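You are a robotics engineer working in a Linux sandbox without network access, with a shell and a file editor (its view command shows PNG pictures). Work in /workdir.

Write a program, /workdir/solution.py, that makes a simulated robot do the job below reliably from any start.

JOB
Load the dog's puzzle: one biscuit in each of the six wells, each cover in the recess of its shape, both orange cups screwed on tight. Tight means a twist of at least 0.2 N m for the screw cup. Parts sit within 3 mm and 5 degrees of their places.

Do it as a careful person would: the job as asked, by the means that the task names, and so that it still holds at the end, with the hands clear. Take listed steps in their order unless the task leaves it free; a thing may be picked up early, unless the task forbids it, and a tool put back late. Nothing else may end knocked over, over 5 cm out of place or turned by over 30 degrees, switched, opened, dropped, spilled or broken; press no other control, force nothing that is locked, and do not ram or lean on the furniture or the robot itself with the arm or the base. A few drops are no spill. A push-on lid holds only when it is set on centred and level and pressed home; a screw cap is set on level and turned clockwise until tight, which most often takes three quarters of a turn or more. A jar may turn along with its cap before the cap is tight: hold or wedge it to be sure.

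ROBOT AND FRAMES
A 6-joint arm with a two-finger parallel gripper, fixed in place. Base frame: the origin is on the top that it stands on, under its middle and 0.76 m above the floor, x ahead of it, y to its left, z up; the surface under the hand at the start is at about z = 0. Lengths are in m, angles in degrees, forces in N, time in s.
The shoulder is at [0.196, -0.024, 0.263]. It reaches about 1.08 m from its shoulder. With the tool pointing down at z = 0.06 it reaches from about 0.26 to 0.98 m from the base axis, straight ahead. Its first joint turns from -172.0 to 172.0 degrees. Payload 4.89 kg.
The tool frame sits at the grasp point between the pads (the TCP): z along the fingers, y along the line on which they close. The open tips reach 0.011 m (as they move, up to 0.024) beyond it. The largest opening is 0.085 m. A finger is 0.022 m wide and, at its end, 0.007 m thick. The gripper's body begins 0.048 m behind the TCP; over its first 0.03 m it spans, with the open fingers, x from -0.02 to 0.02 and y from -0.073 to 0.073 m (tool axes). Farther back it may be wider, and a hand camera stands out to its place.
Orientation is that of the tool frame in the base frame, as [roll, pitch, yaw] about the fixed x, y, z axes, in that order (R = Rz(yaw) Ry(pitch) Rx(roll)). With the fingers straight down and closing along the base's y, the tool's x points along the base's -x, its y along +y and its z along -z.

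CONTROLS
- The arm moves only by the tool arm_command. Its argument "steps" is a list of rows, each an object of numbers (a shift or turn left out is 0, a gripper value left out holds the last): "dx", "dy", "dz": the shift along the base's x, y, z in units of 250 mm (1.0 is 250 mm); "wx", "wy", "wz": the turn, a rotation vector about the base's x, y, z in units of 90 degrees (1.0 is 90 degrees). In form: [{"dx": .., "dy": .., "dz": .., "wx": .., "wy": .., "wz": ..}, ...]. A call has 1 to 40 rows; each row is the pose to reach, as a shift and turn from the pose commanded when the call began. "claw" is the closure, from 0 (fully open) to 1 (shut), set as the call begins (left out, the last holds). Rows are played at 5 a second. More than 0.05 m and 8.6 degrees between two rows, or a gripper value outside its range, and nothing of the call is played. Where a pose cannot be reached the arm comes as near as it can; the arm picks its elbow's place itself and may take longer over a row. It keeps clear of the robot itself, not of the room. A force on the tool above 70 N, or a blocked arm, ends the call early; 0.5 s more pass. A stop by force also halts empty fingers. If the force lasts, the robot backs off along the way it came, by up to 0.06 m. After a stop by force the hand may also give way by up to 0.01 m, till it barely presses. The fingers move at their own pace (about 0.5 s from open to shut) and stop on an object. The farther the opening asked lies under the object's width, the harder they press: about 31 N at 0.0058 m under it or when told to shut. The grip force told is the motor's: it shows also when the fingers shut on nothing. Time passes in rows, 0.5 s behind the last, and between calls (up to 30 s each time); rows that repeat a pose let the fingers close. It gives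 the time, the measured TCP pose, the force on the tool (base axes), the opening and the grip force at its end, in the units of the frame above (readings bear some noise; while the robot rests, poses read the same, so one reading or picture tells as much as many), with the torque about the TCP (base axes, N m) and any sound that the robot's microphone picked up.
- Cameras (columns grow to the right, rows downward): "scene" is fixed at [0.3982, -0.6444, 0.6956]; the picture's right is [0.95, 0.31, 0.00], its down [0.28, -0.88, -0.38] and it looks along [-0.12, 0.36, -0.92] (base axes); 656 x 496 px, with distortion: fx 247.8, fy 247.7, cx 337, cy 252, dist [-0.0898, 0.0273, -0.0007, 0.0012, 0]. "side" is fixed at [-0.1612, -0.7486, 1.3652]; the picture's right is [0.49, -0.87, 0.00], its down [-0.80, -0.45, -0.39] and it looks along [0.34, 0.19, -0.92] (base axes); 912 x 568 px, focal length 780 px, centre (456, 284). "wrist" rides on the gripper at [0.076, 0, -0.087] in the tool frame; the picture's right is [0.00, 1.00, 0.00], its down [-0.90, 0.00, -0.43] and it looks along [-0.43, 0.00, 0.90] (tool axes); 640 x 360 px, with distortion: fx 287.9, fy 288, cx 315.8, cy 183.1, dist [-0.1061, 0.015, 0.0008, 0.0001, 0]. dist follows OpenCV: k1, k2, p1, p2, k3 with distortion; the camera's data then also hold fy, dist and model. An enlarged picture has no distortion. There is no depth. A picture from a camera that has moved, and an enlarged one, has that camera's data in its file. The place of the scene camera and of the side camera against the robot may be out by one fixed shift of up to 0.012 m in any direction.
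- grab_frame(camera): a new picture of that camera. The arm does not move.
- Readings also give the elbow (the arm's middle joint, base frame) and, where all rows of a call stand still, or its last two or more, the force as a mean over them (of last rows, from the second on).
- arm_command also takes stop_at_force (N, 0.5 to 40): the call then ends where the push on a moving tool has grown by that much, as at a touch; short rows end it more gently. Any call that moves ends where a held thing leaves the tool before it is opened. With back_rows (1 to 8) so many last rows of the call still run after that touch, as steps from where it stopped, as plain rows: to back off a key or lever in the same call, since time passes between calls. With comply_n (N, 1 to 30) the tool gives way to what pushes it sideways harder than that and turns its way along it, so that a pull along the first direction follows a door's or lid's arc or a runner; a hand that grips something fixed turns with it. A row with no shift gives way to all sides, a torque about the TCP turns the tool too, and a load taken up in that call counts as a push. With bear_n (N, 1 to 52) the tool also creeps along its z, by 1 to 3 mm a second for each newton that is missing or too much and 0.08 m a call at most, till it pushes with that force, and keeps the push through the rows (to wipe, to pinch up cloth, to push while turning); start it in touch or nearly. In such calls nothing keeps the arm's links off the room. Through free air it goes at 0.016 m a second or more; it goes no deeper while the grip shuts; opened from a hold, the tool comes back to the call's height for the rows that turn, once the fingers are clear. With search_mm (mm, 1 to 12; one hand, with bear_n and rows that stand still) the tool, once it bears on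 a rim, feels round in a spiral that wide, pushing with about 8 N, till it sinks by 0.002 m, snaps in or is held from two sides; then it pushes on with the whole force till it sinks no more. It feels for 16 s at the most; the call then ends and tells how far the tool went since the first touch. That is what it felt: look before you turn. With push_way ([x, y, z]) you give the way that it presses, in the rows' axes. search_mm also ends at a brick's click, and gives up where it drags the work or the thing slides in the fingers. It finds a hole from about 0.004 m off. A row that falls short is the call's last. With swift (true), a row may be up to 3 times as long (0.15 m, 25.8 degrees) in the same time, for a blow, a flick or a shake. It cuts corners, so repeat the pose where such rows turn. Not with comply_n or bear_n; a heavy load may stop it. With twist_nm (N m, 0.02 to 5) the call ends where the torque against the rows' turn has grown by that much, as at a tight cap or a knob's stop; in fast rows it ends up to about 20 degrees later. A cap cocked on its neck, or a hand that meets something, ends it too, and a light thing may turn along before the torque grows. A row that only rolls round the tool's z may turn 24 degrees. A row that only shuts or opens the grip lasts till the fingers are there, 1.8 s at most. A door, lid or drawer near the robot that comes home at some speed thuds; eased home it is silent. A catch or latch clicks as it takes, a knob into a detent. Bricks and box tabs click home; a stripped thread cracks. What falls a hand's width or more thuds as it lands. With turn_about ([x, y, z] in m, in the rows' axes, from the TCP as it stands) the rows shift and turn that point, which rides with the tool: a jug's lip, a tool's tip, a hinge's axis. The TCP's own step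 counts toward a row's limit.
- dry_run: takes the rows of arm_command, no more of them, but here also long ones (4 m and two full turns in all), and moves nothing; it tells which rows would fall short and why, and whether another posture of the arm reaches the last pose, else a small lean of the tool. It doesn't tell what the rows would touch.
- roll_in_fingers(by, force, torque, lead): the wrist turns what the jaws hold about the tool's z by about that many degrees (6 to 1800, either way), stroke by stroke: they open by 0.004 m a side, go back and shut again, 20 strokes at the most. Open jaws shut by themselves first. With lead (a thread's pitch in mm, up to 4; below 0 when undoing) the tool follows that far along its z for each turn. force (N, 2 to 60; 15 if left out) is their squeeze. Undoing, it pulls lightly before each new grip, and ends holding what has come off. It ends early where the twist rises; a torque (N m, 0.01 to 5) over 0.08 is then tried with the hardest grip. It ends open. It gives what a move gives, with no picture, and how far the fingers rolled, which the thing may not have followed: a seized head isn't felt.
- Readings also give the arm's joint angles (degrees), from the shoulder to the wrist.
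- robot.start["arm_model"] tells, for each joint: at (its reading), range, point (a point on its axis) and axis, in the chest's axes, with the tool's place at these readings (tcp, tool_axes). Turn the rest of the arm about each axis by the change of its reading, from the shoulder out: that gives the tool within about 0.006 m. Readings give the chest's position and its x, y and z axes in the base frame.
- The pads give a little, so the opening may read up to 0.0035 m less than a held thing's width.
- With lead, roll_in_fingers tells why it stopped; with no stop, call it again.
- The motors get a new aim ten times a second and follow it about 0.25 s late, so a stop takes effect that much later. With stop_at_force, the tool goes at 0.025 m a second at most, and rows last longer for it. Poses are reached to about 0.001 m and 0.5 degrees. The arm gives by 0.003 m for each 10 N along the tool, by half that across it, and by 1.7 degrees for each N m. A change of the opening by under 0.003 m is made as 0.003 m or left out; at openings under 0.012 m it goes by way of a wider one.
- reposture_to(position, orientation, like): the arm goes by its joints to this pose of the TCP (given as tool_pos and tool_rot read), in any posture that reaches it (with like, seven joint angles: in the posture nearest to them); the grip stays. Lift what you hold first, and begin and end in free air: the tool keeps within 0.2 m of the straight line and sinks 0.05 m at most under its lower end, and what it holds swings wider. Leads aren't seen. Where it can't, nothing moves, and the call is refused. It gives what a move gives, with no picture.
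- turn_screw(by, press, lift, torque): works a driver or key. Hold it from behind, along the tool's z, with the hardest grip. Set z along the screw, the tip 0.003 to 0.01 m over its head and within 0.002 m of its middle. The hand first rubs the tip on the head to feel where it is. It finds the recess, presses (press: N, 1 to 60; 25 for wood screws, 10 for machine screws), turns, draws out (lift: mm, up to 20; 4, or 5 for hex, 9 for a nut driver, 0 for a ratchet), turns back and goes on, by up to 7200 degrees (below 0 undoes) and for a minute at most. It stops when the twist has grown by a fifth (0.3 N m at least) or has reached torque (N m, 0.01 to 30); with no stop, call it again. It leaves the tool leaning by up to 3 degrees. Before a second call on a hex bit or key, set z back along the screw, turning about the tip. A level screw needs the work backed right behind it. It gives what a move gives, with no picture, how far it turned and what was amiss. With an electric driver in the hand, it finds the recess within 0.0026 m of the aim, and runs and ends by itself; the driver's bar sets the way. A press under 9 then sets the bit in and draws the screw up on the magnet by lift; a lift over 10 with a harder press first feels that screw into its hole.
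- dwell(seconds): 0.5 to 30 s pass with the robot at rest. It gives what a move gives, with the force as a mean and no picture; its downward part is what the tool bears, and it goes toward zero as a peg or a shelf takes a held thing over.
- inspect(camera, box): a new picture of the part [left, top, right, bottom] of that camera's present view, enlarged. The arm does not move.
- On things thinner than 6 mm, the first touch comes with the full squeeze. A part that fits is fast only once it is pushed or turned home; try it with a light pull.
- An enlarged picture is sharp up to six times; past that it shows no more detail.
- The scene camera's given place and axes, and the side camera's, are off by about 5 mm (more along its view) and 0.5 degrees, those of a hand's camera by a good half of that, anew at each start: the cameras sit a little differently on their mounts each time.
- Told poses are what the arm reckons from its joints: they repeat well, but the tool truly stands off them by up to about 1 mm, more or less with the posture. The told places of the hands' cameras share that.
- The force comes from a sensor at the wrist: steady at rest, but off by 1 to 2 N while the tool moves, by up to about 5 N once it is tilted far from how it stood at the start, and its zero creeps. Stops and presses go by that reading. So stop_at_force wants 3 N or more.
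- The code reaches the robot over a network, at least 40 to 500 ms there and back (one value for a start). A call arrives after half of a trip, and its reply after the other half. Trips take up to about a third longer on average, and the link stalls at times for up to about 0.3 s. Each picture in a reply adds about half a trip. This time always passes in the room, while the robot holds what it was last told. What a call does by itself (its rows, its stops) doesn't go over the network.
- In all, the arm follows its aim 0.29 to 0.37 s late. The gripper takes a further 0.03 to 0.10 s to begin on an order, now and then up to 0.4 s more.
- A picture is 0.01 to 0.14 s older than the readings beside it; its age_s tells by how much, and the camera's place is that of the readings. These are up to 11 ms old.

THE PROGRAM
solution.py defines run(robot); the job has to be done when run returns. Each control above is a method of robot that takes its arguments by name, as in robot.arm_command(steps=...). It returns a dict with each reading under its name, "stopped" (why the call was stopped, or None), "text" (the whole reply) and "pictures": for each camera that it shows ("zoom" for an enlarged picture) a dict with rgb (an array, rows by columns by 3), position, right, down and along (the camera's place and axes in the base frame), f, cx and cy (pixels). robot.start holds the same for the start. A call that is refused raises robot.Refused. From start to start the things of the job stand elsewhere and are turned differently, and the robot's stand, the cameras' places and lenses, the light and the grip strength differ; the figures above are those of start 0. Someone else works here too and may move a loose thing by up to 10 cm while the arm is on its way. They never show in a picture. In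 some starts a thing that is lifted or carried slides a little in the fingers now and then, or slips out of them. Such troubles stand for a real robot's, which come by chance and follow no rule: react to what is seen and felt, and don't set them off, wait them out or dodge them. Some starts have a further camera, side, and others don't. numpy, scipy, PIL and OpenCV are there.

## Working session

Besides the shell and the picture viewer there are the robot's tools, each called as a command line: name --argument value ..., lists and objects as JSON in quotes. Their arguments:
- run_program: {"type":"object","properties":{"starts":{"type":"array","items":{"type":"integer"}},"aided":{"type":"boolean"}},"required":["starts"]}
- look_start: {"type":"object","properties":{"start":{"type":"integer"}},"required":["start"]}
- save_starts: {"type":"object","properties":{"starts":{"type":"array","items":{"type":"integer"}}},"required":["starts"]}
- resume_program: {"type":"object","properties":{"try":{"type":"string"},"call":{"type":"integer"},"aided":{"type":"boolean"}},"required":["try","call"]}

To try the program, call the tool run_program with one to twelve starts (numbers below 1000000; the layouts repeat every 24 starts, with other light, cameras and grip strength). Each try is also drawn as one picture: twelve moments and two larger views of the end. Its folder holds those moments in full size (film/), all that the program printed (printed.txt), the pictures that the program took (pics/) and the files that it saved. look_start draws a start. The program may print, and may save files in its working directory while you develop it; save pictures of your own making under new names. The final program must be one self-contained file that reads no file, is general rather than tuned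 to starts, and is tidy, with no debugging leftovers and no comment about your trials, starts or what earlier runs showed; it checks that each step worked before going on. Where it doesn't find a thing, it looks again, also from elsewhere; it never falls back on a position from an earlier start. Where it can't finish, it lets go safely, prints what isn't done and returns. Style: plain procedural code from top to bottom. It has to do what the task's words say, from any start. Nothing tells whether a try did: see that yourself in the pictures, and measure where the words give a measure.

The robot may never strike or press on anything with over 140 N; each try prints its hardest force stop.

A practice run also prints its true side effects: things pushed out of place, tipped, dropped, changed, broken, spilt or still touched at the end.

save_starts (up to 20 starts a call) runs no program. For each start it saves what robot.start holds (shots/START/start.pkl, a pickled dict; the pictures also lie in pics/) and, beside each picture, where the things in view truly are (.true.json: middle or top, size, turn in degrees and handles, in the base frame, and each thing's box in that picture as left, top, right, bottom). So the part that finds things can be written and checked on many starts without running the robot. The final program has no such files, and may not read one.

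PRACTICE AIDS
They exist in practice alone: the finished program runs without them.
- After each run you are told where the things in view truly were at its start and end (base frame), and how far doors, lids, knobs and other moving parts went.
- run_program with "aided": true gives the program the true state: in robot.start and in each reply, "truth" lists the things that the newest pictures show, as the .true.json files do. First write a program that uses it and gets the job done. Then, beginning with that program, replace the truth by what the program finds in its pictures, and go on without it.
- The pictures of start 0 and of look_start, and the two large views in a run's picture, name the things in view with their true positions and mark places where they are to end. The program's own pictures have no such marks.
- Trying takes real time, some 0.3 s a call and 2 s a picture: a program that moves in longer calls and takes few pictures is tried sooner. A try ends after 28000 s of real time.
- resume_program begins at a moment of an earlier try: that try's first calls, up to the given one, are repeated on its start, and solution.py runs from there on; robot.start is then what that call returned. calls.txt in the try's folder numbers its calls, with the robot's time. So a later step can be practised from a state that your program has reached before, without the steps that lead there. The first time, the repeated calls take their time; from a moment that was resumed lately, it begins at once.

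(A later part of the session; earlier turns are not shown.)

```bash
cd /workdir; cat src/a_geometry.py src/b_motion.py
```

```text
"""Loads the dog's puzzle: a biscuit in each well, four covers in their recesses, two cups screwed on.

Poses are 4 x 4 matrices in the base frame; a thing's pose is that of the middle of its underside.
Lengths are in metres and angles in degrees.
"""
from itertools import islice, product
from types import SimpleNamespace

import cv2
import numpy as np
from scipy.spatial.transform import Rotation

# What is known about the robot and the things on the table; filled in by run().
W = SimpleNamespace()

# ---------------------------------------------------------------- measures of the things

PUZZLE_TOP, NECK_TOP, LEDGE, WELL_FLOOR, WELL_RADIUS, NECK_RADIUS = 0.036, 0.048, 0.029, 0.009, 0.023, 0.0265
BOARD_TOP, BOARD_SIZES = 0.010, {"small board": (0.25, 0.20), "large board": (0.30, 0.21)}
PLATE_TOP, PLATE_RADIUS = 0.026, 0.13
WELLS = {"square": (-0.088, 0.045), "pentagon": (0.088, 0.045), "round": (-0.088, -0.045),
         "hexagon": (0.088, -0.045), "far neck": (0.0, 0.045), "near neck": (0.0, -0.045)}
NECKS = ("far neck", "near neck")
COUNTS = {"biscuit": len(WELLS), "cup": len(NECKS)}
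# Number of sides (0: a circle), apothem of the cover, apothem of the outline painted round its recess.
COVERS = {"square": (4, 0.0280, 0.0325), "pentagon": (5, 0.0280, 0.0325),
          "round": (0, 0.0300, 0.0346), "hexagon": (6, 0.0285, 0.0330)}
COVER_TOP, KNOB_TOP, KNOB_RADIUS = 0.009, 0.031, 0.0095
CUP_TOP, CUP_RADIUS, CUP_HOME, CUP_PITCH_MM = 0.023, 0.0295, 0.0365, 4
BISCUIT_TOP, LOBE_AT, LOBE_RADIUS, WAIST = 0.012, (0.0145, 0.005), 0.00575, 0.0065
# The instruction card leans back from its front edge: half width, lean, height, depth of its foot.
CARD_HALF, CARD_LEAN, CARD_TOP, CARD_FOOT = 0.21, 0.150, 0.265, 0.193


class Failed(Exception):
    """A step could not be done."""


class Missing(Failed):
    """A thing was looked for everywhere and not found."""


# ---------------------------------------------------------------- poses and solids

def shift(x=0.0, y=0.0, z=0.0):
    pose = np.eye(4)
    pose[:3, 3] = x, y, z
    return pose


def turn(x=0.0, y=0.0, z=0.0):
    """The pose turned by this rotation vector."""
    pose = np.eye(4)
    pose[:3, :3] = cv2.Rodrigues(np.radians([x, y, z]))[0]
    return pose


def inverse(pose):
    return np.linalg.inv(pose)


def apply(pose, points):
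    return np.asarray(points) @ pose[:3, :3].T + pose[:3, 3]


def unit(vectors):
    return vectors / (np.linalg.norm(vectors, axis=-1, keepdims=True) + 1e-12)


def turn_between(a, b):
    """The rotation vector, in the base's axes, that takes pose a's axes to pose b's."""
    return Rotation.from_matrix(b[:3, :3] @ a[:3, :3].T).as_rotvec(degrees=True)


def angle_between(a, b):
    return np.linalg.norm(turn_between(a, b))


def distance(a, b):
    return np.linalg.norm(a[:3, 3] - b[:3, 3])


def tilt_of(pose):
    return np.degrees(np.arccos(np.clip(pose[2, 2], -1, 1)))


def levelled(pose):
    """The pose turned the shortest way till its z points straight up."""
    axis = unit(np.cross(pose[:3, 2], [0, 0, 1]) + [1e-9, 0, 0])
    level = turn(*(axis * tilt_of(pose))) @ pose
    level[:3, 3] = pose[:3, 3]
    return level


def side_normals(sides):
    """Outward normals of a regular polygon with one side facing -y."""
    angles = np.radians(np.arange(sides) * 360 / sides - 90)
    return np.c_[np.cos(angles), np.sin(angles), np.zeros(sides)]


def prism(sides, apothem, bottom, top, at=(0.0, 0.0)):
    """A convex solid as rows (normal, offset): inside, normal . point + offset is below 0 for all rows."""
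    normals = side_normals(sides or 16)
    walls = np.c_[normals, -apothem - normals[:, :2] @ at]
    return np.vstack([walls, [0, 0, 1, -top], [0, 0, -1, bottom]])


def box(left, right, front, back, bottom, top):
    return np.c_[np.vstack([-np.eye(3), np.eye(3)]), [left, front, bottom, -right, -back, -top]]


def slab(size, top, corner):
    """A board with cut corners."""
    half = np.array(size) / 2
    reach = half.sum() * 0.7071 - 0.4142 * corner
    cuts = [[0.7071 * sx, 0.7071 * sy, 0, -reach] for sx, sy in product((-1, 1), repeat=2)]
    return np.vstack([box(-half[0], half[0], -half[1], half[1], -1, top), cuts])


def placed(pose, solids):
    back = inverse(pose)
    return [solid @ back for solid in solids]


def gap_to(solid, points):
    """A lower bound of each point's distance from the solid; negative inside."""
    return (points @ solid[:, :3].T + solid[:, 3]).max(axis=-1)


def hidden(points, eye, solids, grow=0.0):
    """Which points have one of the solids between themselves and the eye."""
    covered = np.zeros(len(points), bool)
    for solid in solids:
        start = points @ solid[:, :3].T + solid[:, 3] - grow
        rate = (eye @ solid[:, :3].T + solid[:, 3] - grow) - start
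        crossing = -start / np.where(abs(rate) < 1e-12, 1e-12, rate)
        enter = np.where(rate < 0, crossing, 0).max(axis=1)
        leave = np.where(rate >= 0, crossing, 1).min(axis=1)
        covered |= np.maximum(enter, 0) < np.minimum(leave, 1)
    return covered


def part_solids(kind):
    if kind == "cup":
        return [prism(0, CUP_RADIUS, 0, CUP_TOP - 0.002)]
    if kind == "biscuit":
        lobes = [prism(0, LOBE_RADIUS - 0.0001, 0, BISCUIT_TOP, (sx * LOBE_AT[0], sy * LOBE_AT[1]))
                 for sx, sy in product((-1, 1), repeat=2)]
        return lobes + [box(-LOBE_AT[0], LOBE_AT[0], -WAIST, WAIST, 0, BISCUIT_TOP)]
    sides, apothem, _ = COVERS[kind]
    return [prism(sides, apothem - 0.0004 * (not sides), 0, COVER_TOP), prism(0, 0.0092, 0, KNOB_TOP - 0.001)]


def prop_solid(name):
    return prism(0, PLATE_RADIUS, -1, PLATE_TOP) if name == "plate" else slab(BOARD_SIZES[name], BOARD_TOP, 0.018)


def puzzle_solids():
    necks = [prism(0, NECK_RADIUS, 0, NECK_TOP, WELLS[name]) for name in NECKS]
    return [slab((0.28, 0.195), PUZZLE_TOP, 0.022)] + necks


def card_solid():
    """The wedge that the card and its foot fill; its pose is that of the middle of its front edge."""
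    front = unit(np.array([0, -CARD_TOP, CARD_LEAN]))
    back = unit(np.array([0, CARD_TOP, CARD_FOOT - CARD_LEAN]))
    return np.vstack([box(-CARD_HALF, CARD_HALF, -0.002, CARD_FOOT, -1, CARD_TOP),
                      [*front, -0.002], [*back, -back[1] * CARD_FOOT]])


# ---------------------------------------------------------------- the arm and the hand

POINTING_DOWN = np.diag([-1.0, 1.0, -1.0, 1.0])
FULL_OPENING = 0.085
# What the hand carries passes at this height, over everything that can stand on the puzzle.
CARRY_HEIGHT = 0.067
CAMERA_AT = np.array([0.076, 0.0, -0.087])
STAND = [box(-0.115, 0.155, -0.215, 0.13, -1, 0.1), prism(0, 0.03, 0, 1.5, (-0.08, -0.175))]


def arm_measures(start):
    """Link lengths and offsets of the arm, from the model that the robot gives."""
    model = start["arm_model"]
    points = np.array(model["point"]) + start["chest position"]
    tcp = np.array(model["tcp"]) + start["chest position"]
    left, along = np.array(model["axis"][1]), np.array(model["tool_axes"][2])
    side = (points - points[0]) @ left
    in_plane = points - np.outer(side, left)
    tool = (tcp - points[5]) @ along
    return SimpleNamespace(
        axis=points[0], shoulder_side=side[1], wrist_side=side[5], tool=tool,
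        upper=np.linalg.norm(in_plane[3] - in_plane[1]), fore=np.linalg.norm(in_plane[4] - in_plane[3]),
        wrist=np.linalg.norm(tcp - tool * along - points[5]))


def posture_of(pose):
    """First joint, reach and height of the TCP, the tool's two leans, and the last joint."""
    wrist = pose[:3, 3] - W.arm.tool * pose[:3, 2] - W.arm.axis
    aside = np.arcsin(min(1.0, W.arm.wrist_side / np.hypot(wrist[0], wrist[1])))
    swing = np.degrees(np.arctan2(wrist[1], wrist[0]) - aside)
    back = turn(z=-swing) @ shift(*-W.arm.axis)
    lean = back @ pose @ POINTING_DOWN
    pitch, roll, spin = np.degrees([np.arctan2(lean[0, 2], lean[2, 2]), -np.arcsin(lean[1, 2]),
                                    np.arctan2(lean[1, 0], lean[1, 1])])
    return np.array([swing, lean[0, 3], pose[2, 3], pitch, roll, -spin])


def pose_of(posture):
    swing, reach, height, pitch, roll, spin = posture
    pose = turn(y=pitch) @ turn(x=roll) @ turn(z=-spin) @ POINTING_DOWN
    pose[:3, 3] = reach, W.arm.wrist_side + W.arm.tool * pose[1, 2], height
    return shift(W.arm.axis[0], W.arm.axis[1]) @ turn(z=swing) @ pose


def wrist_turn(pose):
    """How far the last joint has to turn from where it is to reach the pose."""
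    return abs(posture_of(pose)[5] - posture_of(W.tool)[5])


def arm_spheres(pose):
    """Rows (x, y, z, radius) that fill the upper arm and the forearm, or None where the pose is out of reach."""
    arm = W.arm
    swing, _, _, pitch, roll, spin = posture_of(pose)
    frame = shift(*arm.axis) @ turn(z=swing)
    hub = apply(inverse(frame), pose[:3, 3] - arm.tool * pose[:3, 2])
    bend = hub - arm.wrist * turn(y=pitch)[:3, 0]
    span = np.hypot(bend[0], bend[2])
    folded = (span ** 2 - arm.upper ** 2 - arm.fore ** 2) / (2 * arm.upper * arm.fore)
    if not (-0.93 < folded < 0.975 and bend[0] > 0.03 and abs(spin) < 171 and abs(roll) < 65):
        return None
    rise = np.arctan2(bend[2], bend[0]) + np.arccos((span ** 2 + arm.upper ** 2 - arm.fore ** 2)
                                                    / (2 * span * arm.upper))
    elbow = arm.upper * np.array([np.cos(rise), 0, np.sin(rise)])
    left = np.array([0, arm.shoulder_side, 0])
    links = [([*(0.6 * left), 0.083], [*(1.1 * left), 0.083], 4),
             ([*left, 0.07], [*(elbow + left), 0.07], 14),
             ([*elbow, 0.046], [bend[0], 0.005, bend[2], 0.046], 14),
             ([bend[0], -0.02, bend[2], 0.052], [*bend, 0.052], 6),
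             ([*bend, 0.052], [*hub, 0.052], 4)]
    spheres = np.vstack([np.linspace(*link) for link in links])
    spheres[:, :3] = apply(frame, spheres[:, :3])
    return spheres[:18], spheres[18:]


def tip_reach(opening):
    """How far the finger tips stand out beyond the TCP; they swing on an arc as they close."""
    return np.sqrt(0.0575 ** 2 - (opening / 2 - 0.0055) ** 2) - 0.033


def hand_spheres(opening):
    """Rows (x, y, z, radius) on the fingers and in the gripper's body, in the tool frame."""
    tip = tip_reach(opening)
    rows = [(x * (0.011 + 0.06 * up), side * (opening / 2 + out * (0.007 + 0.47 * up)), tip - up, 0.001 + 0.08 * up)
            for side, x, out, up in product((-1, 1), (-1, -0.5, 0, 0.5, 1), (0, 1),
                                            (0, 0.005, 0.011, 0.02, 0.03, 0.04, 0.05))]
    knuckle = max(opening / 2 + 0.012, 0.042)
    rows += [(0, side * knuckle, z, 0.026) for side, z in product((-1, 0, 1), (tip - 0.068, -0.075))]
    rows += [(0, 0, -z, 0.052) for z in (0.10, 0.13, 0.16, 0.19, 0.22, 0.26)]
    rows += [(0.082, 0, -0.10, 0.034), (0.055, 0, -0.11, 0.02), (-0.045, 0, -0.12, 0.035)]
    return np.array(rows)


def hand_solids(opening):
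    """The fingers and their links as the hand camera sees them, in the tool frame."""
    tip, half = tip_reach(opening), opening / 2
    finger = np.vstack([box(-0.0125, 0.0125, half, 1, tip - 0.06, tip),
                        [0, 0.905, 0.425, -0.905 * (half + 0.008) - 0.425 * tip]])
    link = box(-0.02, 0.02, half + 0.002, max(half + 0.033, 0.064), -0.1, tip - 0.036)
    mirror = [1, -1, 1, 1]
    return [finger, link, finger * mirror, link * mirror, box(-0.02, 0.02, -0.06, 0.06, -0.1, -0.03)]


def card_solids():
    return [] if W.card is None else placed(W.card, [card_solid()])


def fixed_solids():
    """The table, the stand, the card with what stands behind it, the boards and the plate."""
    solids = [np.array([[0, 0, 1, 0]])] + STAND + card_solids()
    if W.card is not None:
        solids += placed(W.card, [box(-0.25, 0.32, CARD_FOOT, 0.45, -1, 0.19)])
    for name, pose in W.props.items():
        solids += placed(pose, [prop_solid(name)])
    return solids


def obstacles(but=None):
    solids = fixed_solids()
    if W.puzzle is not None:
        solids += placed(W.puzzle, puzzle_solids())
    for part in W.parts:
        if part is not but and part is not W.held and part.score > 0.35:
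            solids += placed(part.pose, part_solids(part.kind))
    return solids


def clearance(pose, spheres, solids):
    """The least gap between the solids and the arm with these tool-frame spheres; -1 if out of reach."""
    arm = arm_spheres(pose)
    if arm is None:
        return -1.0
    upper, fore = arm
    points, radii = np.vstack([apply(pose, spheres[:, :3]), fore[:, :3]]), np.r_[spheres[:, 3], fore[:, 3]]
    gaps = [(gap_to(solid, points) - radii).min() for solid in solids]
    return min(gaps + [(gap_to(solid, upper[:, :3]) - upper[:, 3]).min() + 0.01 for solid in card_solids()])


def moving_spheres(opening):
    """The hand together with what it holds."""
    spheres = hand_spheres(opening)
    if W.held is None:
        return spheres
    rim = apply(W.grip, EDGES[W.held.kind][::3, :3])
    return np.vstack([spheres, np.c_[rim, np.full(len(rim), 0.001)]])


# ---------------------------------------------------------------- moving

def note(reply, aim=None):
    """Keeps a reply's readings. Where the tool has reached its aim, the aim is truer than the noisy reading."""
    W.reply, W.opening = reply, reply["opening"]
    W.reading = shift(*reply["tool_pos"])
    W.reading[:3, :3] = Rotation.from_euler("xyz", reply["tool_rot"], degrees=True).as_matrix()
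    arrived = aim is not None and not reply["stopped"] and distance(aim, W.reading) < 0.002
    W.tool = aim if arrived and angle_between(aim, W.reading) < 0.7 else W.reading
    if W.held is not None and W.opening < W.empty_opening:
        kind, W.dropped = W.held.kind, True
        let_fall()
        raise Failed(f"the {kind} slipped out of the fingers")
    if any(words in (reply["stopped"] or "") for words in ("passed its limit", "blocked")):
        raise Failed("the hand met something hard")


def forget(part):
    W.parts = [other for other in W.parts if other is not part]


def let_fall():
    """Notes that the held part has left the fingers and lies somewhere below them."""
    forget(W.held)
    W.held, W.fell_at = None, (W.tool @ W.grip)[:3, 3] * [1, 1, 0]


def rows_through(poses):
    return [dict(zip(("dx", "dy", "dz", "wx", "wy", "wz"),
                     np.r_[(pose[:3, 3] - W.tool[:3, 3]) / 0.25, turn_between(W.tool, pose) / 90].tolist()))
            for pose in poses]


def line(start, goal, step=0.03, degrees=7.0):
    """Poses along the straight way from start (left out) to goal."""
    spin = turn_between(start, goal)
    count = int(max(1, np.ceil(distance(start, goal) / step), np.ceil(np.linalg.norm(spin) / degrees)))
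    poses = []
    for share in np.arange(1, count + 1) / count:
        pose = turn(*(share * spin)) @ start
        pose[:3, 3] = start[:3, 3] + share * (goal[:3, 3] - start[:3, 3])
        poses.append(pose)
    return poses


def sweep(start, goal):
    """Poses from one posture (left out) to another, with the arm swinging about its first joint."""
    change = abs(goal - start)
    length = np.radians(change[0]) * max(start[1], goal[1]) + np.hypot(change[1], change[2]) + 0.004 * change[4]
    spin = abs(goal[0] - start[0] - goal[5] + start[5]) + change[3] + change[4]
    count = int(max(1, np.ceil(length / 0.035), np.ceil(spin / 7)))
    return [pose_of(start + (goal - start) * (index + 1) / count) for index in range(count)]


def claw_for(opening):
    return float(np.clip(1 - opening / FULL_OPENING, 0, 1))


def follow(poses, **options):
    """Plays the poses and lets the arm settle; tells whether it was not stopped on the way."""
    poses = list(poses) + [poses[-1]] * 2
    for first in range(0, len(poses), 36):
        batch = poses[first:first + 36]
        note(W.robot.arm_command(steps=rows_through(batch), **options), batch[-1])
        if W.reply["stopped"] or "out of reach" in W.reply["text"]:
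            return False
    return True


def set_opening(opening):
    note(W.robot.arm_command(steps=[{}] * 5, claw=claw_for(opening)), W.tool)


def rise(height):
    follow(line(W.tool, shift(z=height) @ W.tool, 0.015))


def feel_to(goal, force=5.0):
    """Creeps to the goal; tells whether something was touched on the way."""
    return not follow(line(W.tool, goal, 0.003, 2.0), stop_at_force=force)


def plan_route(goal, opening):
    """A clear way to the goal, as low as it can be, or None."""
    spheres, solids = moving_spheres(opening), obstacles()
    if clearance(goal, spheres, solids) < 0:
        return None
    start, end = posture_of(W.tool), posture_of(goal)
    least = min(0.004, clearance(W.tool, spheres, solids) - 0.001, clearance(goal, spheres, solids) - 0.001)
    lowest = CARRY_HEIGHT + spheres[:, 2].max()
    routes = [[start, end]] if distance(W.tool, goal) < 0.03 or min(start[2], end[2]) > lowest else []
    for height in lowest + np.array([0, 0.02, 0.06, 0.13, 0.21, 0.29]):
        up, over = start.copy(), end.copy()
        up[2], over[2] = max(height, start[2]), max(height, end[2])
        turned, unturned = np.r_[up[:3], over[3:]], np.r_[over[:3], up[3:]]
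        routes += [[start, up, over, end], [start, up, turned, over, end], [start, up, unturned, over, end]]
    for route in routes:
        poses = [pose for a, b in zip(route, route[1:]) if abs(a - b).max() > 1e-6 for pose in sweep(a, b)]
        if all(clearance(pose, spheres, solids) > least for pose in poses):
            return poses or [goal]
    return None


def robot_accepts(poses):
    """Asks the robot whether it can pass through these poses."""
    chosen = poses[::-(len(poses) // 30 + 1)][::-1]
    return "would fall short" not in W.robot.dry_run(steps=rows_through(chosen))["text"]


def travel(goal, opening=None, then=()):
    """Goes to the goal by a clear way, if there is one and the poses in `then` can be reached from it."""
    route = plan_route(goal, W.opening if opening is None else opening)
    if route is None or not robot_accepts(route + list(then)):
        return False
    follow(route, **({} if opening is None else {"claw": claw_for(opening)}))
    return distance(W.tool, goal) < 0.005
```

```bash
cd /workdir; cat src/c_camera.py src/d_fit.py
```

```text
# ---------------------------------------------------------------- pictures

def make_view(picture):
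    """A picture of the hand camera, whose steady place also tells best where the tool stands."""
    told = shift(*picture["position"])
    told[:3, :3] = np.array([picture["right"], picture["down"], picture["along"]]).T
    W.mountings.append(inverse(W.reading) @ told)
    W.tool = told @ inverse(np.mean(W.mountings, axis=0))
    smooth = cv2.GaussianBlur(picture["rgb"].astype(np.float32), (0, 0), 0.8)
    return SimpleNamespace(
        told=told, camera=told @ W.mount_error, image=np.log(smooth + 12), size=np.array(smooth.shape[1::-1]),
        focal=np.array([picture["f"], picture.get("fy", picture["f"])]), dist=picture.get("dist", np.zeros(5)),
        centre=np.array([picture["cx"], picture["cy"]]), hand=placed(W.tool, hand_solids(W.opening)))


def project(view, points):
    """Pixels of base-frame points; what lies far outside the view lands far outside the picture."""
    local = (points - view.camera[:3, 3]) @ view.camera[:3, :3]
    depth = np.maximum(local[..., 2], 1e-6)
    x, y = local[..., 0] / depth, local[..., 1] / depth
    k1, k2, p1, p2, _ = view.dist
    r2 = np.minimum(x * x + y * y, 3.0)
    radial = 1 + k1 * r2 + k2 * r2 * r2
    bent = np.stack([x * radial + 2 * p1 * x * y + p2 * (r2 + 2 * x * x),
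                     y * radial + 2 * p2 * x * y + p1 * (r2 + 2 * y * y)], axis=-1)
    return np.clip(bent * view.focal + view.centre, -9999, 9999)


def in_picture(view, pixels, margin=2):
    return ((pixels > margin) & (pixels < view.size - 1 - margin)).all(axis=-1)


def sample(image, pixels):
    return cv2.remap(image, pixels.astype(np.float32), None, cv2.INTER_LINEAR, borderMode=cv2.BORDER_REPLICATE)


def snap():
    return make_view(W.robot.grab_frame(camera="wrist")["pictures"]["wrist"])


def snap_close(point, radius):
    """An enlarged picture of the hand camera round a point."""
    lens = SimpleNamespace(**{**vars(W.lens), "camera": W.tool @ np.mean(W.mountings, axis=0) @ W.mount_error})
    middle = project(lens, point)
    half = min(lens.focal[1] * radius / np.linalg.norm(point - lens.camera[:3, 3]), lens.size[1] / 2 - 2)
    half = half * lens.size / lens.size[1]
    middle = np.clip(middle, half, lens.size - half)
    window = [int(value) for value in np.r_[middle - half, middle + half]]
    return make_view(W.robot.inspect(camera="wrist", box=window)["pictures"]["zoom"])


def look_at(point, span, slant=(0, 0, -1), facing=None, strictness=1.0):
    """Brings the hand camera to `span` from the point, looking as nearly along `slant` as it can.

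    With `facing`, the picture's downward direction is to be that one.
    """
    ray = unit(np.array([-0.26, 0, 0.97]))
    swing = np.degrees(np.arctan2(point[1] - W.arm.axis[1], point[0] - W.arm.axis[0]))
    choices = []
    for spin, pitch, roll in product(range(0, 360, 30), (-45, -30, -15, 0, 15, 30), (-30, -15, 0, 15, 30, 45)):
        pose = turn(z=swing) @ turn(y=pitch, x=roll) @ turn(z=spin) @ POINTING_DOWN
        pose[:3, 3] = point - pose[:3, :3] @ (CAMERA_AT + span * ray)
        askew = np.degrees(np.arccos(np.clip(pose[:3, :3] @ ray @ unit(np.array(slant, float)), -1, 1)))
        cost = strictness * askew + 0.3 * np.hypot(pitch, roll) + 0.06 * wrist_turn(pose)
        choices.append((cost + (0 if facing is None else 40 * (1 + pose[:3, 0] @ facing)), pose))
    opening = W.opening if W.held else FULL_OPENING
    spheres, solids, screens = moving_spheres(opening), obstacles(), STAND + card_solids()
    clear = (pose for _, pose in sorted(choices, key=lambda choice: choice[0])
             if clearance(pose, spheres, solids) > 0.01
             and not hidden(point[None], apply(pose, CAMERA_AT), screens, -0.003))
    return any(travel(pose, None if W.held else opening) for pose in islice(clear, 8))


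# ---------------------------------------------------------------- edge models
# A model has a row for each point on an edge: place (0:3), outward normal (3:6), when it shows (6),
# how far the thing's colour reaches inward (7), and which change of log colour to expect inward (8:11).

ALWAYS, FAR_SIDE, NEAR_SIDE = 0, 1, -1
ANY_CHANGE, LIGHTER, REDDER = np.zeros(3), np.full(3, 0.33), np.array([1.4, -2.2, 0.8])
TINTS = {"square": np.array([1.0, -1.4, 0.4]), "pentagon": np.array([-0.8, 0.9, -0.1]),
         "round": np.array([-0.3, 1.3, -1.0]), "hexagon": np.array([-0.7, 0.0, 0.7]),
         "cup": np.array([1.3, 0.0, -0.9]), "biscuit": np.array([-1.0, 2.4, -0.4])}
SHEET = np.hypot(CARD_LEAN, CARD_TOP)
CARD_FACE = turn(x=np.degrees(np.arctan2(CARD_TOP, CARD_LEAN)))


def edge_rows(points, normals, height, change, shows=ALWAYS, depth=1.0):
    rows = np.tile([0, 0, height, 0, 0, 0, shows, depth, *change], (len(points), 1)).astype(float)
    rows[:, :2], rows[:, 3:5] = points, normals
    return rows


def circle(radius, count, at=(0.0, 0.0), first=0.0, last=360.0):
    angles = np.radians(first + (np.arange(count) + 0.5) / count * (last - first))
    normals = np.c_[np.cos(angles), np.sin(angles)]
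    return at + radius * normals, normals


def outline(sides, apothem, at=(0.0, 0.0)):
    if not sides:
        return circle(apothem, 36, at)
    shares = np.tile(np.linspace(-0.85, 0.85, 36 // sides), sides) * np.tan(np.pi / sides)
    normals = np.repeat(side_normals(sides)[:, :2], 36 // sides, axis=0)
    return at + apothem * (normals + shares[:, None] * normals[:, ::-1] * [-1, 1]), normals


def rectangle(size, at=(0.0, 0.0)):
    points, normals = outline(4, 0.5)
    return at + points * size, normals


def biscuit_edges(rim, dot):
    quarter = np.vstack([
        edge_rows(*circle(LOBE_RADIUS, 8, LOBE_AT, -50, 155), BISCUIT_TOP, rim, depth=0.004),
        edge_rows([[x, WAIST] for x in (0.001, 0.004, 0.007)], [0, 1], BISCUIT_TOP, rim, depth=0.004)])
    rows = [quarter * [sx, sy, 1, sx, sy, 1, 1, 1, 1, 1, 1] for sx, sy in product((-1, 1), repeat=2)]
    dots = [edge_rows(*circle(0.001, 4, (x, 0)), BISCUIT_TOP, dot, depth=0.001) for x in (-0.008, 0, 0.008)]
    return np.vstack(rows + dots)


def cover_edges(kind):
    sides, apothem, _ = COVERS[kind]
    return np.vstack([edge_rows(*outline(sides, apothem), COVER_TOP - 0.0003, TINTS[kind], FAR_SIDE, 0.008),
                      edge_rows(*outline(sides, apothem), 0.0003, TINTS[kind], NEAR_SIDE, 0.008),
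                      edge_rows(*circle(KNOB_RADIUS, 24), KNOB_TOP - 0.001, -TINTS[kind], FAR_SIDE, 0.008)])


def cup_edges():
    dots = [edge_rows(*circle(0.0019, 4, at), CUP_TOP, -LIGHTER, depth=0.0019) for at in circle(0.012, 6)[0]]
    return np.vstack([edge_rows(*circle(CUP_RADIUS, 48), CUP_TOP - 0.002, TINTS["cup"], FAR_SIDE, 0.008),
                      edge_rows(*circle(CUP_RADIUS, 24), 0.0005, TINTS["cup"], NEAR_SIDE, 0.008)] + dots)


def puzzle_edges():
    painted = [edge_rows(*outline(sides, apothem, WELLS[kind]), PUZZLE_TOP, TINTS[kind], depth=0.0017)
               for kind, (sides, _, apothem) in COVERS.items()]
    mouths = [edge_rows(*circle(WELL_RADIUS, 24, WELLS[name]), NECK_TOP, -LIGHTER, NEAR_SIDE) for name in NECKS]
    return np.vstack(painted + mouths)


def card_edges():
    sheet = edge_rows(*rectangle((2 * CARD_HALF, SHEET), (0, SHEET / 2)), 0.0, 0.6 * LIGHTER, depth=0.004)
    sheet[:, :3], sheet[:, 3:6] = apply(CARD_FACE, sheet[:, :3]), apply(CARD_FACE, sheet[:, 3:6])
    foot = edge_rows(*rectangle((2 * CARD_HALF, CARD_FOOT), (0, CARD_FOOT / 2)), 0.002, 0.6 * LIGHTER)
    return np.vstack([sheet, foot[foot[:, 1] > 0.001]])


def puzzle_sketch():
    wells = [edge_rows(*circle(0.026, 6, at), PUZZLE_TOP, -LIGHTER) for at in WELLS.values()]
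    return np.vstack([edge_rows(*rectangle((0.28, 0.195)), PUZZLE_TOP, LIGHTER)] + wells)


EDGES = {"biscuit": biscuit_edges(ANY_CHANGE, -LIGHTER), "sunk biscuit": biscuit_edges(2.5 * LIGHTER, -2.5 * LIGHTER),
         "cup": cup_edges(), **{kind: cover_edges(kind) for kind in COVERS},
         "puzzle": puzzle_edges(), "puzzle sketch": puzzle_sketch(), "card": card_edges(),
         "plate": edge_rows(*circle(PLATE_RADIUS, 36), PLATE_TOP, 0.4 * TINTS["hexagon"]),
         **{name: edge_rows(*rectangle(size), BOARD_TOP, REDDER) for name, size in BOARD_SIZES.items()}}


# ---------------------------------------------------------------- fitting a model to pictures

# Which of x, y, z and the three turns a fit may change.
FLAT, RAISED, TILTED, SLIDING, FREE = np.array([[1, 1, 0, 0, 0, 1], [1, 1, 1, 0, 0, 1], [1, 1, 0, 1, 1, 1],
                                                [1, 0, 1, 0, 1, 1], [1, 1, 1, 1, 1, 1]])


def pixel_size(view, points):
    return np.linalg.norm(points - view.camera[:3, 3], axis=-1) / view.focal[0]


def facing_right(edges, points, normals, view):
    """Which edge points lie on the side of the thing where they show against the background."""
    return edges[:, 6] * ((points - view.camera[:3, 3]) * normals).sum(axis=-1) >= 0


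def strength(edges, change):
    """How strongly these changes of log colour (last axis) are the ones that the edges (next to last) expect."""
    return np.where(edges[:, 8:].any(axis=1), (change * edges[:, 8:]).sum(axis=-1),
                    0.6 * np.linalg.norm(change, axis=-1))


def unhidden(edges, pose, view, screens):
    points = apply(pose, edges[:, :3])
    return edges[~hidden(points, view.camera[:3, 3], view.hand + screens, 0.0005)]


def match(edges, poses, view, reach):
    """For each pose: how well the view shows the edges within `reach`, summed, and how many lie in the view."""
    points = edges[:, :3] @ poses[:, :3, :3].transpose(0, 2, 1) + poses[:, None, :3, 3]
    normals = edges[:, 3:6] @ poses[:, :3, :3].transpose(0, 2, 1)
    reach = np.maximum(reach, 1.5 * pixel_size(view, poses[:, None, :3, 3]))
    inner = project(view, points - normals * np.minimum(reach, edges[:, 7])[..., None])
    outer = project(view, points + normals * reach[..., None])
    seen = in_picture(view, inner) & in_picture(view, outer) & facing_right(edges, points, normals, view)
    inside = sample(view.image, inner)
    shown = np.tanh(strength(edges, inside - sample(view.image, outer)) / 0.25)
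    plain = ~edges[:, 8:].any(axis=1)
    if plain.any():
        unlike = inside[:, plain] - np.median(inside[:, plain], axis=1, keepdims=True)
        shown[:, plain] *= 1.3 * np.exp(-(unlike ** 2).sum(axis=-1) / 0.04) - 0.3
    return (shown * seen).sum(axis=1), seen.sum(axis=1)


def scores(models, poses, views, reach):
    """The mean match of each pose over the views; a pose that is little seen scores low."""
    results = []
    for first in range(0, len(poses), 4000):
        total, count = np.sum([match(edges, poses[first:first + 4000], view, reach)
                               for edges, view in zip(models, views) if len(edges)], axis=0)
        results.append(total / (count + 12))
    return np.concatenate(results)


def nudged(poses, steps):
    """The poses shifted and turned (in radians) about their own places, in the base's axes."""
    moved = np.broadcast_to(poses, (len(steps), 4, 4)).copy()
    moved[:, :3, :3] = Rotation.from_rotvec(steps[:, 3:]).as_matrix() @ moved[:, :3, :3]
    moved[:, :3, 3] += steps[:, :3]
    return moved


def pose_grid(pose, half, step, yaws):
    span = np.arange(-half, half + step / 2, step)
    return nudged(pose, np.array([[x, y, 0, 0, 0, np.radians(yaw)] for x, y, yaw in product(span, span, yaws)]))


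def search(model, views, poses, spread, finest, free=FLAT, screens=()):
    """Breeds the best of the poses, ever more finely; gives the winner and its score."""
    edges = EDGES[model]
    size = np.linalg.norm(edges[:, :2], axis=1).max()
    models = [edges] * len(views)
    while True:
        marks = scores(models, poses, views, spread)
        best = poses[np.argsort(-marks)[:12]]
        if spread <= finest:
            return best[0], marks.max()
        models = [unhidden(edges, best[0], view, list(screens)) for view in views]
        if not any(map(len, models)):
            return best[0], 0.0
        parents = best[np.arange(70 * free.sum()) % len(best)]
        steps = W.random.normal(size=(len(parents), 6)) * free * spread / [1.6, 1.6, 1.6, size, size, 1.6 * size]
        poses = np.vstack([best, nudged(parents, steps)])
        spread *= 0.75


def find_edges(edges, pose, view, reach):
    """Looks across each edge point for its edge; gives the points, the planes they belong in, and weights."""
    points, normals = apply(pose, edges[:, :3]), edges[:, 3:6] @ pose[:3, :3].T
    pixel = pixel_size(view, pose[:3, 3])
    offsets = np.linspace(-1, 1, 41) * (reach + 3 * pixel)
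    pixels = project(view, points + offsets[:, None, None] * normals)
    seen = in_picture(view, pixels).all(axis=0) & facing_right(edges, points, normals, view)
    colours = sample(view.image, pixels)
    lag = int(np.clip(np.ceil(1.5 * pixel / (offsets[1] - offsets[0])), 2, 10))
    slopes = strength(edges, colours[:-2 * lag] - colours[2 * lag:])
    offsets = offsets[lag:-lag, None]
    peak = (slopes * (1 - 0.5 * (offsets / offsets[-1]) ** 2)).argmax(axis=0)
    top = slopes[peak, np.arange(len(edges))]
    near = np.maximum(slopes - 0.6 * top, 0) * (abs(np.arange(len(offsets))[:, None] - peak) <= 2 * lag) + 1e-9
    found = points + normals * ((near * offsets).sum(axis=0) / near.sum(axis=0))[:, None]
    planes = unit(np.cross(np.cross(pose[:3, 2], normals), found - view.camera[:3, 3]))
    gaps = ((found - points) * planes).sum(axis=1)
    return points[seen], planes[seen], gaps[seen], np.clip(top / 0.15 - 0.25, 0, 1)[seen]


def refine(model, views, pose, reach, free=FLAT, screens=(), calibrate=False):
    """Moves the pose till its edges lie on those in the views; gives it and the share of edges that do.

    With `calibrate`, the hand camera's mounting error is solved for as well.
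    """
    for reach in reach * np.array([1, 1, 0.6, 0.4, 0.25, 0.15, 0.15]):
        rows, wanted, hits = [np.zeros((0, 12))], [np.zeros(0)], [np.zeros(12)]
        for view in views:
            edges = unhidden(EDGES[model], pose, view, list(screens))
            if len(edges):
                points, planes, gaps, trust = find_edges(edges, pose, view, reach)
                noise = 0.0002 + 0.5 * pixel_size(view, pose[:3, 3])
                weights = np.sqrt(trust / (1 + (gaps / (noise + 0.3 * reach)) ** 2) ** 2) / noise
                eye, axes = view.camera[:3, 3], view.camera[:3, :3]
                rows.append(weights[:, None] * np.c_[planes, np.cross(points - pose[:3, 3], planes),
                                                     -planes @ axes, -np.cross(points - eye, planes) @ axes])
                wanted.append(weights * gaps)
                hits.append((trust > 0.2) & (abs(gaps) < 2 * noise))
        rows = np.vstack(rows) * np.r_[free, [calibrate] * 6]
        stiffness = np.repeat([300, 10, 600, 700], 3) ** 2
        mounting = np.r_[np.zeros(6), W.mount_error[:3, 3], np.radians(turn_between(np.eye(4), W.mount_error))]
        step = np.linalg.solve(rows.T @ rows + np.diag(stiffness),
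                               rows.T @ np.concatenate(wanted) - stiffness * mounting)
        pose = nudged(pose, step[None, :6])[0]
        if calibrate:
            W.mount_error = W.mount_error @ nudged(np.eye(4), step[None, 6:])[0]
            for view in views:
                view.camera = view.told @ W.mount_error
    return pose, np.concatenate(hits).mean()
```

```bash
cd /workdir; cat src/e_find.py
```

```text
# ---------------------------------------------------------------- finding the parts

# The range of hue angles of each kind, which glare hardly changes, and the log colour of the puzzle's wood.
HUES = {"square": (-25, 25), "pentagon": (115, 178), "round": (73, 105), "hexagon": (-165, -105),
        "cup": (33, 72), "biscuit": (50, 76)}
WOOD = np.array([0.17, 0.07, -0.16])
TOPS = {"biscuit": BISCUIT_TOP, "cup": CUP_TOP, **dict.fromkeys(COVERS, COVER_TOP)}


def colours_at(view, points):
    return sample(view.image, project(view, points)[None])[0]


def looks_like(kind, pose, view):
    """Whether the top of a part at this pose has the hue of its kind."""
    spots = circle(0.004, 12)[0] * (3.5, 1) if kind == "biscuit" else circle(0.021, 12)[0]
    colours = colours_at(view, apply(pose, np.c_[spots, np.full(12, TOPS[kind])]))
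    red, green, blue = np.median(colours, axis=0) - W.white
    hue = np.degrees(np.arctan2(green - blue, red - green))
    return HUES[kind][0] < hue < HUES[kind][1] and np.hypot(green - blue, red - green) > 0.25


def on_puzzle(points):
    return gap_to(placed(W.puzzle, puzzle_solids())[0], points * [1, 1, 0]) < 0


def ground_under(point):
    """The height of what a thing at this point would lie on."""
    if on_puzzle(point):
        return PUZZLE_TOP
    boards = [placed(pose, [prop_solid(name)])[0] for name, pose in W.props.items()]
    return BOARD_TOP if any(gap_to(board, point * [1, 1, 0]) < 0 for board in boards) else 0.0


def screens_for(part=None):
    """What can stand between the camera and a thing."""
    screens = STAND + card_solids()
    for other in W.parts:
        if other is not part and other.score > 0.35:
            screens += placed(W.tool @ W.grip if other is W.held else other.pose, part_solids(other.kind))
    return screens


def likely_spots(kind, view, centre, half):
    """Points near the centre where a patch of the kind's colour stands out, the plainest first."""
    step = 0.002
    span = np.arange(-half, half, step)
    grid = np.dstack([*np.meshgrid(span + centre[0], span + centre[1]), np.zeros((len(span), len(span)))])
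    wooden = on_puzzle(grid)
    grid[..., 2] = TOPS[kind] + np.where(wooden, PUZZLE_TOP, 0.8 * BOARD_TOP)
    pixels = project(view, grid)
    size = (0.005 if kind == "biscuit" else 0.016) / step
    colours = sample(view.image, pixels)
    patches = cv2.GaussianBlur(colours, (0, 0), size) - cv2.GaussianBlur(colours, (0, 0), 2.5 * size)
    # A biscuit is lighter than the table, but against the puzzle's wood it is only more orange.
    relief = np.where(wooden, patches @ TINTS["cup" if kind == "biscuit" else kind], patches @ TINTS[kind])
    peaks = (relief == cv2.dilate(relief, np.ones((17, 17)))) & (relief > 0.04) & in_picture(view, pixels, 8)
    spots = grid[peaks][np.argsort(-relief[peaks])]
    return spots[~hidden(spots, view.camera[:3, 3], view.hand + STAND + card_solids(), 0.002)]


def tilts_of(pose, kind):
    """The pose, and others with the top in the same place but leaning."""
    top, angles = shift(z=TOPS[kind]), (15, 30, 42) if kind == "biscuit" else (8, 16)
    leans = [(0, 0)] + [angle * way for angle in angles for way in circle(1, 8)[0]]
    return np.array([pose @ top @ shift(*offset) @ turn(*lean) @ inverse(top) for lean in leans
                     for offset in product((-0.003, 0, 0.003), repeat=2)])


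def parts_in(view, kind, centre, half):
    """The parts of this kind that the view shows near the centre, each with its score."""
    found, eye, screens = [], view.camera[:3, 3], STAND + card_solids()
    count, least = (24, 0.3) if kind == "biscuit" else (5, 0.42)
    for spot in likely_spots(kind, view, centre, half)[:count]:
        ground = ground_under(spot)
        spot = spot + (eye - spot) * (ground + TOPS[kind] - spot[2]) / (eye - spot)[2]
        poses = pose_grid(shift(spot[0], spot[1], ground), 0.009, 0.003, range(0, 180, 12))
        pose, score = search(kind, [view], poses, 0.003, 0.0015, screens=screens)
        if score > least / 3:
            pose, score = search(kind, [view], tilts_of(pose, kind), 0.0025, 0.0008, TILTED, screens)
        if score > least and looks_like(kind, pose, view):
            found.append(SimpleNamespace(kind=kind, pose=pose, score=score, well=None, misses=[]))
    return found


def note_parts(view, centre, half):
    """Brings the list of loose parts up to date with what the view shows near the centre."""
    def apart(a, b):
        return np.linalg.norm(a.pose[:2, 3] - b.pose[:2, 3])

    def in_sight(part):
        spot = apply(part.pose, [[0, 0, TOPS[part.kind]]])
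        return (abs(spot[0, :2] - centre[:2]).max() < half - 0.02 and in_picture(view, project(view, spot), 25)[0]
                and not hidden(spot, view.camera[:3, 3], view.hand + STAND + card_solids(), 0.01)[0])

    def same_place(a, b):
        if b.well and a.kind != b.kind:
            return False
        return apart(a, b) < (0.018 if a.kind == b.kind == "biscuit" and not b.well else 0.034)

    wanted = [kind for kind in TOPS if sum(part.kind == kind for part in W.parts if part.well) < COUNTS.get(kind, 1)]
    fresh = [part for kind in wanted for part in parts_in(view, kind, centre, half)]
    known, W.parts = loose(), [part for part in W.parts if part.well or part is W.held]
    for part in sorted(fresh, key=lambda part: -part.score) + [part for part in known if not in_sight(part)]:
        if not any(same_place(part, other) for other in W.parts):
            part.misses = next((old.misses for old in known if old.kind == part.kind and apart(old, part) < 0.01), [])
            W.parts.append(part)


def loose(kind=None):
    """The loose parts, or those of one kind, the surest and least troublesome first."""
    parts = [part for part in W.parts if kind in (None, part.kind) and not part.well and part is not W.held]
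    return sorted(parts, key=lambda part: 0.2 * len(part.misses) - part.score)


def note_props(view, centre):
    """Looks for the boards and the plate near the centre of a wide view."""
    screens = screens_for() + placed(W.puzzle, puzzle_solids())
    for names, half, yaws in ((list(BOARD_SIZES), 0.17, range(0, 180, 6)), (["plate"], 0.45, [0])):
        poses = pose_grid(shift(*centre[:2]), half, 0.015, yaws)
        fits = [(*search(name, [view], poses, 0.01, 0.002, screens=screens), name) for name in names]
        pose, score, name = max(fits, key=lambda fit: fit[1])
        if score > max(0.2 if name == "plate" else 0.15, W.prop_scores.get(name, 0)):
            W.props[name], W.prop_scores[name] = refine(name, [view], pose, 0.004, screens=screens)[0], score


def survey(point, span, props=False):
    """Looks down on a point of the table and notes what lies round it."""
    if not look_at(point, span):
        return False
    view = snap()
    if props:
        note_props(view, point)
    note_parts(view, point, 0.8 * span)
    return True


def lookouts():
    """Points round the puzzle to look for parts at; first those to either side of it, as seen from the card."""
    frame = shift(*W.puzzle[:2, 3])
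    frame[:3, :3] = (W.puzzle if W.card is None else W.card)[:3, :3]
    spots = [(0.33, 0), (-0.33, 0), (0, 0), (0.3, -0.2), (-0.3, -0.2), (0.45, 0.1), (-0.45, 0.1), (0, -0.28),
             (0.3, 0.25), (-0.3, 0.25), (0.55, -0.15), (-0.55, -0.15)]
    return [apply(frame, [*spot, 0]) for spot in spots]


def measure_part(part, views):
    """Fits a part's whole pose to close views; tells whether they show it there."""
    screens = screens_for(part)
    poses = np.concatenate([tilts_of(levelled(part.pose), part.kind), [part.pose]])
    pose, score = search(part.kind, views, poses, 0.0025, 0.0004, FREE, screens)
    pose, share = refine(part.kind, views, pose, 0.001, FREE, screens)
    ground = ground_under(pose[:3, 3])
    if tilt_of(pose) < 4 and abs(pose[2, 3] - ground) < 0.004:
        pose = levelled(pose)
        pose[2, 3] = ground
        pose = refine(part.kind, views, pose, 0.002, FLAT, screens)[0]
    if score < (0.18 if part.kind == "biscuit" else 0.4) or share < 0.6 or pose[2, 3] < ground - 0.021:
        return False
    part.pose = pose
    return True


# ---------------------------------------------------------------- finding the puzzle and the card

def well_pose(name, height):
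    return W.puzzle @ shift(*WELLS[name], height)


def set_puzzle(pose):
    """Notes the puzzle's place; what is already in it has moved with it."""
    for part in W.parts:
        if part.well:
            part.pose = pose @ inverse(W.puzzle) @ part.pose
    W.puzzle = pose


def look_around(swing, reach):
    """Four pictures from high up, the hand turned by a quarter between them."""
    posture = posture_of(W.tool)
    follow(sweep(posture, np.r_[posture[:2], max(posture[2], 0.33), posture[3:]]))
    views = []
    for spin in np.array([135, 45, -45, -135]) * (1 if posture[5] > 0 else -1):
        follow(sweep(posture_of(W.tool), np.array([swing, np.clip(reach, 0.35, 0.7), 0.40, 0, 0, spin])))
        views.append(snap())
    return views


def spot_puzzle(views, centre, half, calibrate=False):
    """Searches the views for the puzzle; tells whether they show it."""
    poses = pose_grid(shift(*centre[:2]), half, 0.02, range(0, 180, 10))
    rough, _ = search("puzzle sketch", views, poses, 0.012, 0.004)
    screens = STAND + card_solids()
    pose, _ = max((search("puzzle", views, np.array([rough @ turn(z=yaw)]), 0.008, 0.002, screens=screens)
                   for yaw in (0, 180)), key=lambda fit: fit[1])
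    pose, share = refine("puzzle", views, pose, 0.006, screens=screens, calibrate=calibrate)
    if share > 0.55:
        set_puzzle(pose)
    return share > 0.55


def paper_view(view):
    """The view with 1 where it shows the colour of paper and 0 where it does not."""
    red, green, blue = np.moveaxis(view.image - W.white, 2, 0)
    paper = np.exp(-((red - green) ** 2 + (green - blue) ** 2) / 0.09) * np.clip((green + 1.4) / 0.6, 0, 1)
    return SimpleNamespace(**{**vars(view), "image": np.dstack([paper] * 3).astype(np.float32)})


def paper_shares(poses, views):
    """For each pose of the card: how much of it the views show, and in the colour of paper."""
    skin = np.array([[x, share * y, share * z] for x in np.linspace(-0.19, 0.19, 7) for share in (0.15, 0.4, 0.65, 0.9)
                     for y, z in ((CARD_LEAN, CARD_TOP), (CARD_FOOT, 0))])
    points, total, count = skin @ poses[:, :3, :3].transpose(0, 2, 1) + poses[:, None, :3, 3], 0, 0
    for view in views:
        pixels = project(view, points)
        seen = in_picture(view, pixels)
        total, count = total + (sample(view.image, pixels)[..., 0] * seen).sum(axis=1), count + seen.sum(axis=1)
    return total / np.maximum(count, 0.55 * len(skin) * len(views))


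def spot_card(views, poses):
    """Searches the views for the card near these poses; tells whether they show it."""
    views = [paper_view(view) for view in views]
    poses = poses[paper_shares(poses, views) > 0.45]
    if not len(poses):
        return False
    pose, score = search("card", views, poses, 0.015, 0.002)
    seen = score > 0.24 and paper_shares(pose[None], views)[0] > 0.55
    if seen:
        W.card = refine("card", views, pose, 0.004)[0]
    return seen


def note_white(views):
    """Takes the camera's colour cast from the puzzle's bare wood."""
    bare = apply(W.puzzle, [[x, y, PUZZLE_TOP] for x in (-0.044, 0.044) for y in (-0.08, -0.01, 0, 0.01, 0.08)])
    wood = [colours_at(view, bare)[in_picture(view, project(view, bare)) & ~hidden(bare, view.camera[:3, 3], view.hand)]
            for view in views]
    W.white = np.median(np.vstack(wood), axis=0) - WOOD


def find_scene():
    """Finds the puzzle, and the card that faces it, before the arm swings far."""
    swing, reach = posture_of(W.tool)[:2]
    for blind_swing in (20, -40, 70, -100, 0):
        views = look_around(swing, reach)
        if not spot_puzzle(views, W.tool[:3, 3], 0.6, calibrate=True) and W.puzzle is None:
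            swing = np.clip(swing + blind_swing, -105, 105)
            continue
        note_white(views)
        poses = pose_grid(W.puzzle, 0.4, 0.025, range(0, 360, 6))
        towards = np.einsum("nij,ni->nj", poses[:, :3, :3], W.puzzle[:3, 3] - poses[:, :3, 3])
        if spot_card(views, poses[(towards[:, 1] < -0.08) & (abs(towards[:, 0]) < 0.28)]):
            return
        swing, reach = (np.array([swing, reach]) + posture_of(W.puzzle @ POINTING_DOWN)[:2]) / 2
    if W.puzzle is None:
        raise Missing("the puzzle was not found")


def calibrate_camera():
    """Measures how the hand camera sits on its mount, from near and far views of the puzzle."""
    for _ in range(3):
        views, before, facing = [], W.mount_error, unit(W.tool[:3, 0] * [1, 1, 0])
        for span, yaw in ((0.33, 0), (0.16, 0), (0.16, 120), (0.16, 240)):
            if look_at(apply(W.puzzle, [0, 0, PUZZLE_TOP]), span, facing=apply(turn(z=yaw), facing), strictness=0.2):
                views.append(snap())
        pose, _ = refine("puzzle", views, W.puzzle, 0.006, screens=screens_for(), calibrate=True)
        pose, share = refine("puzzle", views, pose, 0.002, screens=screens_for(), calibrate=True)
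        if share > 0.85:
            set_puzzle(pose)
            note_white(views)
            return
        W.mount_error = before
        find_puzzle_again()


def find_puzzle_again():
    for slant in ((0, 0, -1), (0.4, 0, -1), (0, 0.4, -1), (-0.3, -0.3, -1)):
        if look_at(W.puzzle[:3, 3], 0.38, slant) and spot_puzzle([snap()], W.puzzle[:3, 3], 0.24):
            return
    raise Failed("the puzzle was lost from sight")


def check_puzzle():
    """Measures the puzzle anew from close by; tells whether the picture shows it about where it was."""
    view, screens = snap(), screens_for()
    pose, share = refine("puzzle", [view], W.puzzle, 0.005, screens=screens)
    pose, share = refine("puzzle", [view], pose, 0.002, RAISED, screens)
    seen = share > 0.65 and abs(pose[2, 3]) < 0.004
    if seen:
        set_puzzle(pose)
    return seen


def look_into(well):
    """Brings the hand camera straight over a well, following the puzzle if that has moved."""
    for _ in range(3):
        before = W.puzzle
        if look_at(well_pose(well, WELL_FLOOR)[:3, 3], 0.17, strictness=2.0) and check_puzzle():
            if distance(before, W.puzzle) < 0.004:
                return
        else:
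            find_puzzle_again()
    raise Failed("the well could not be looked into")
```

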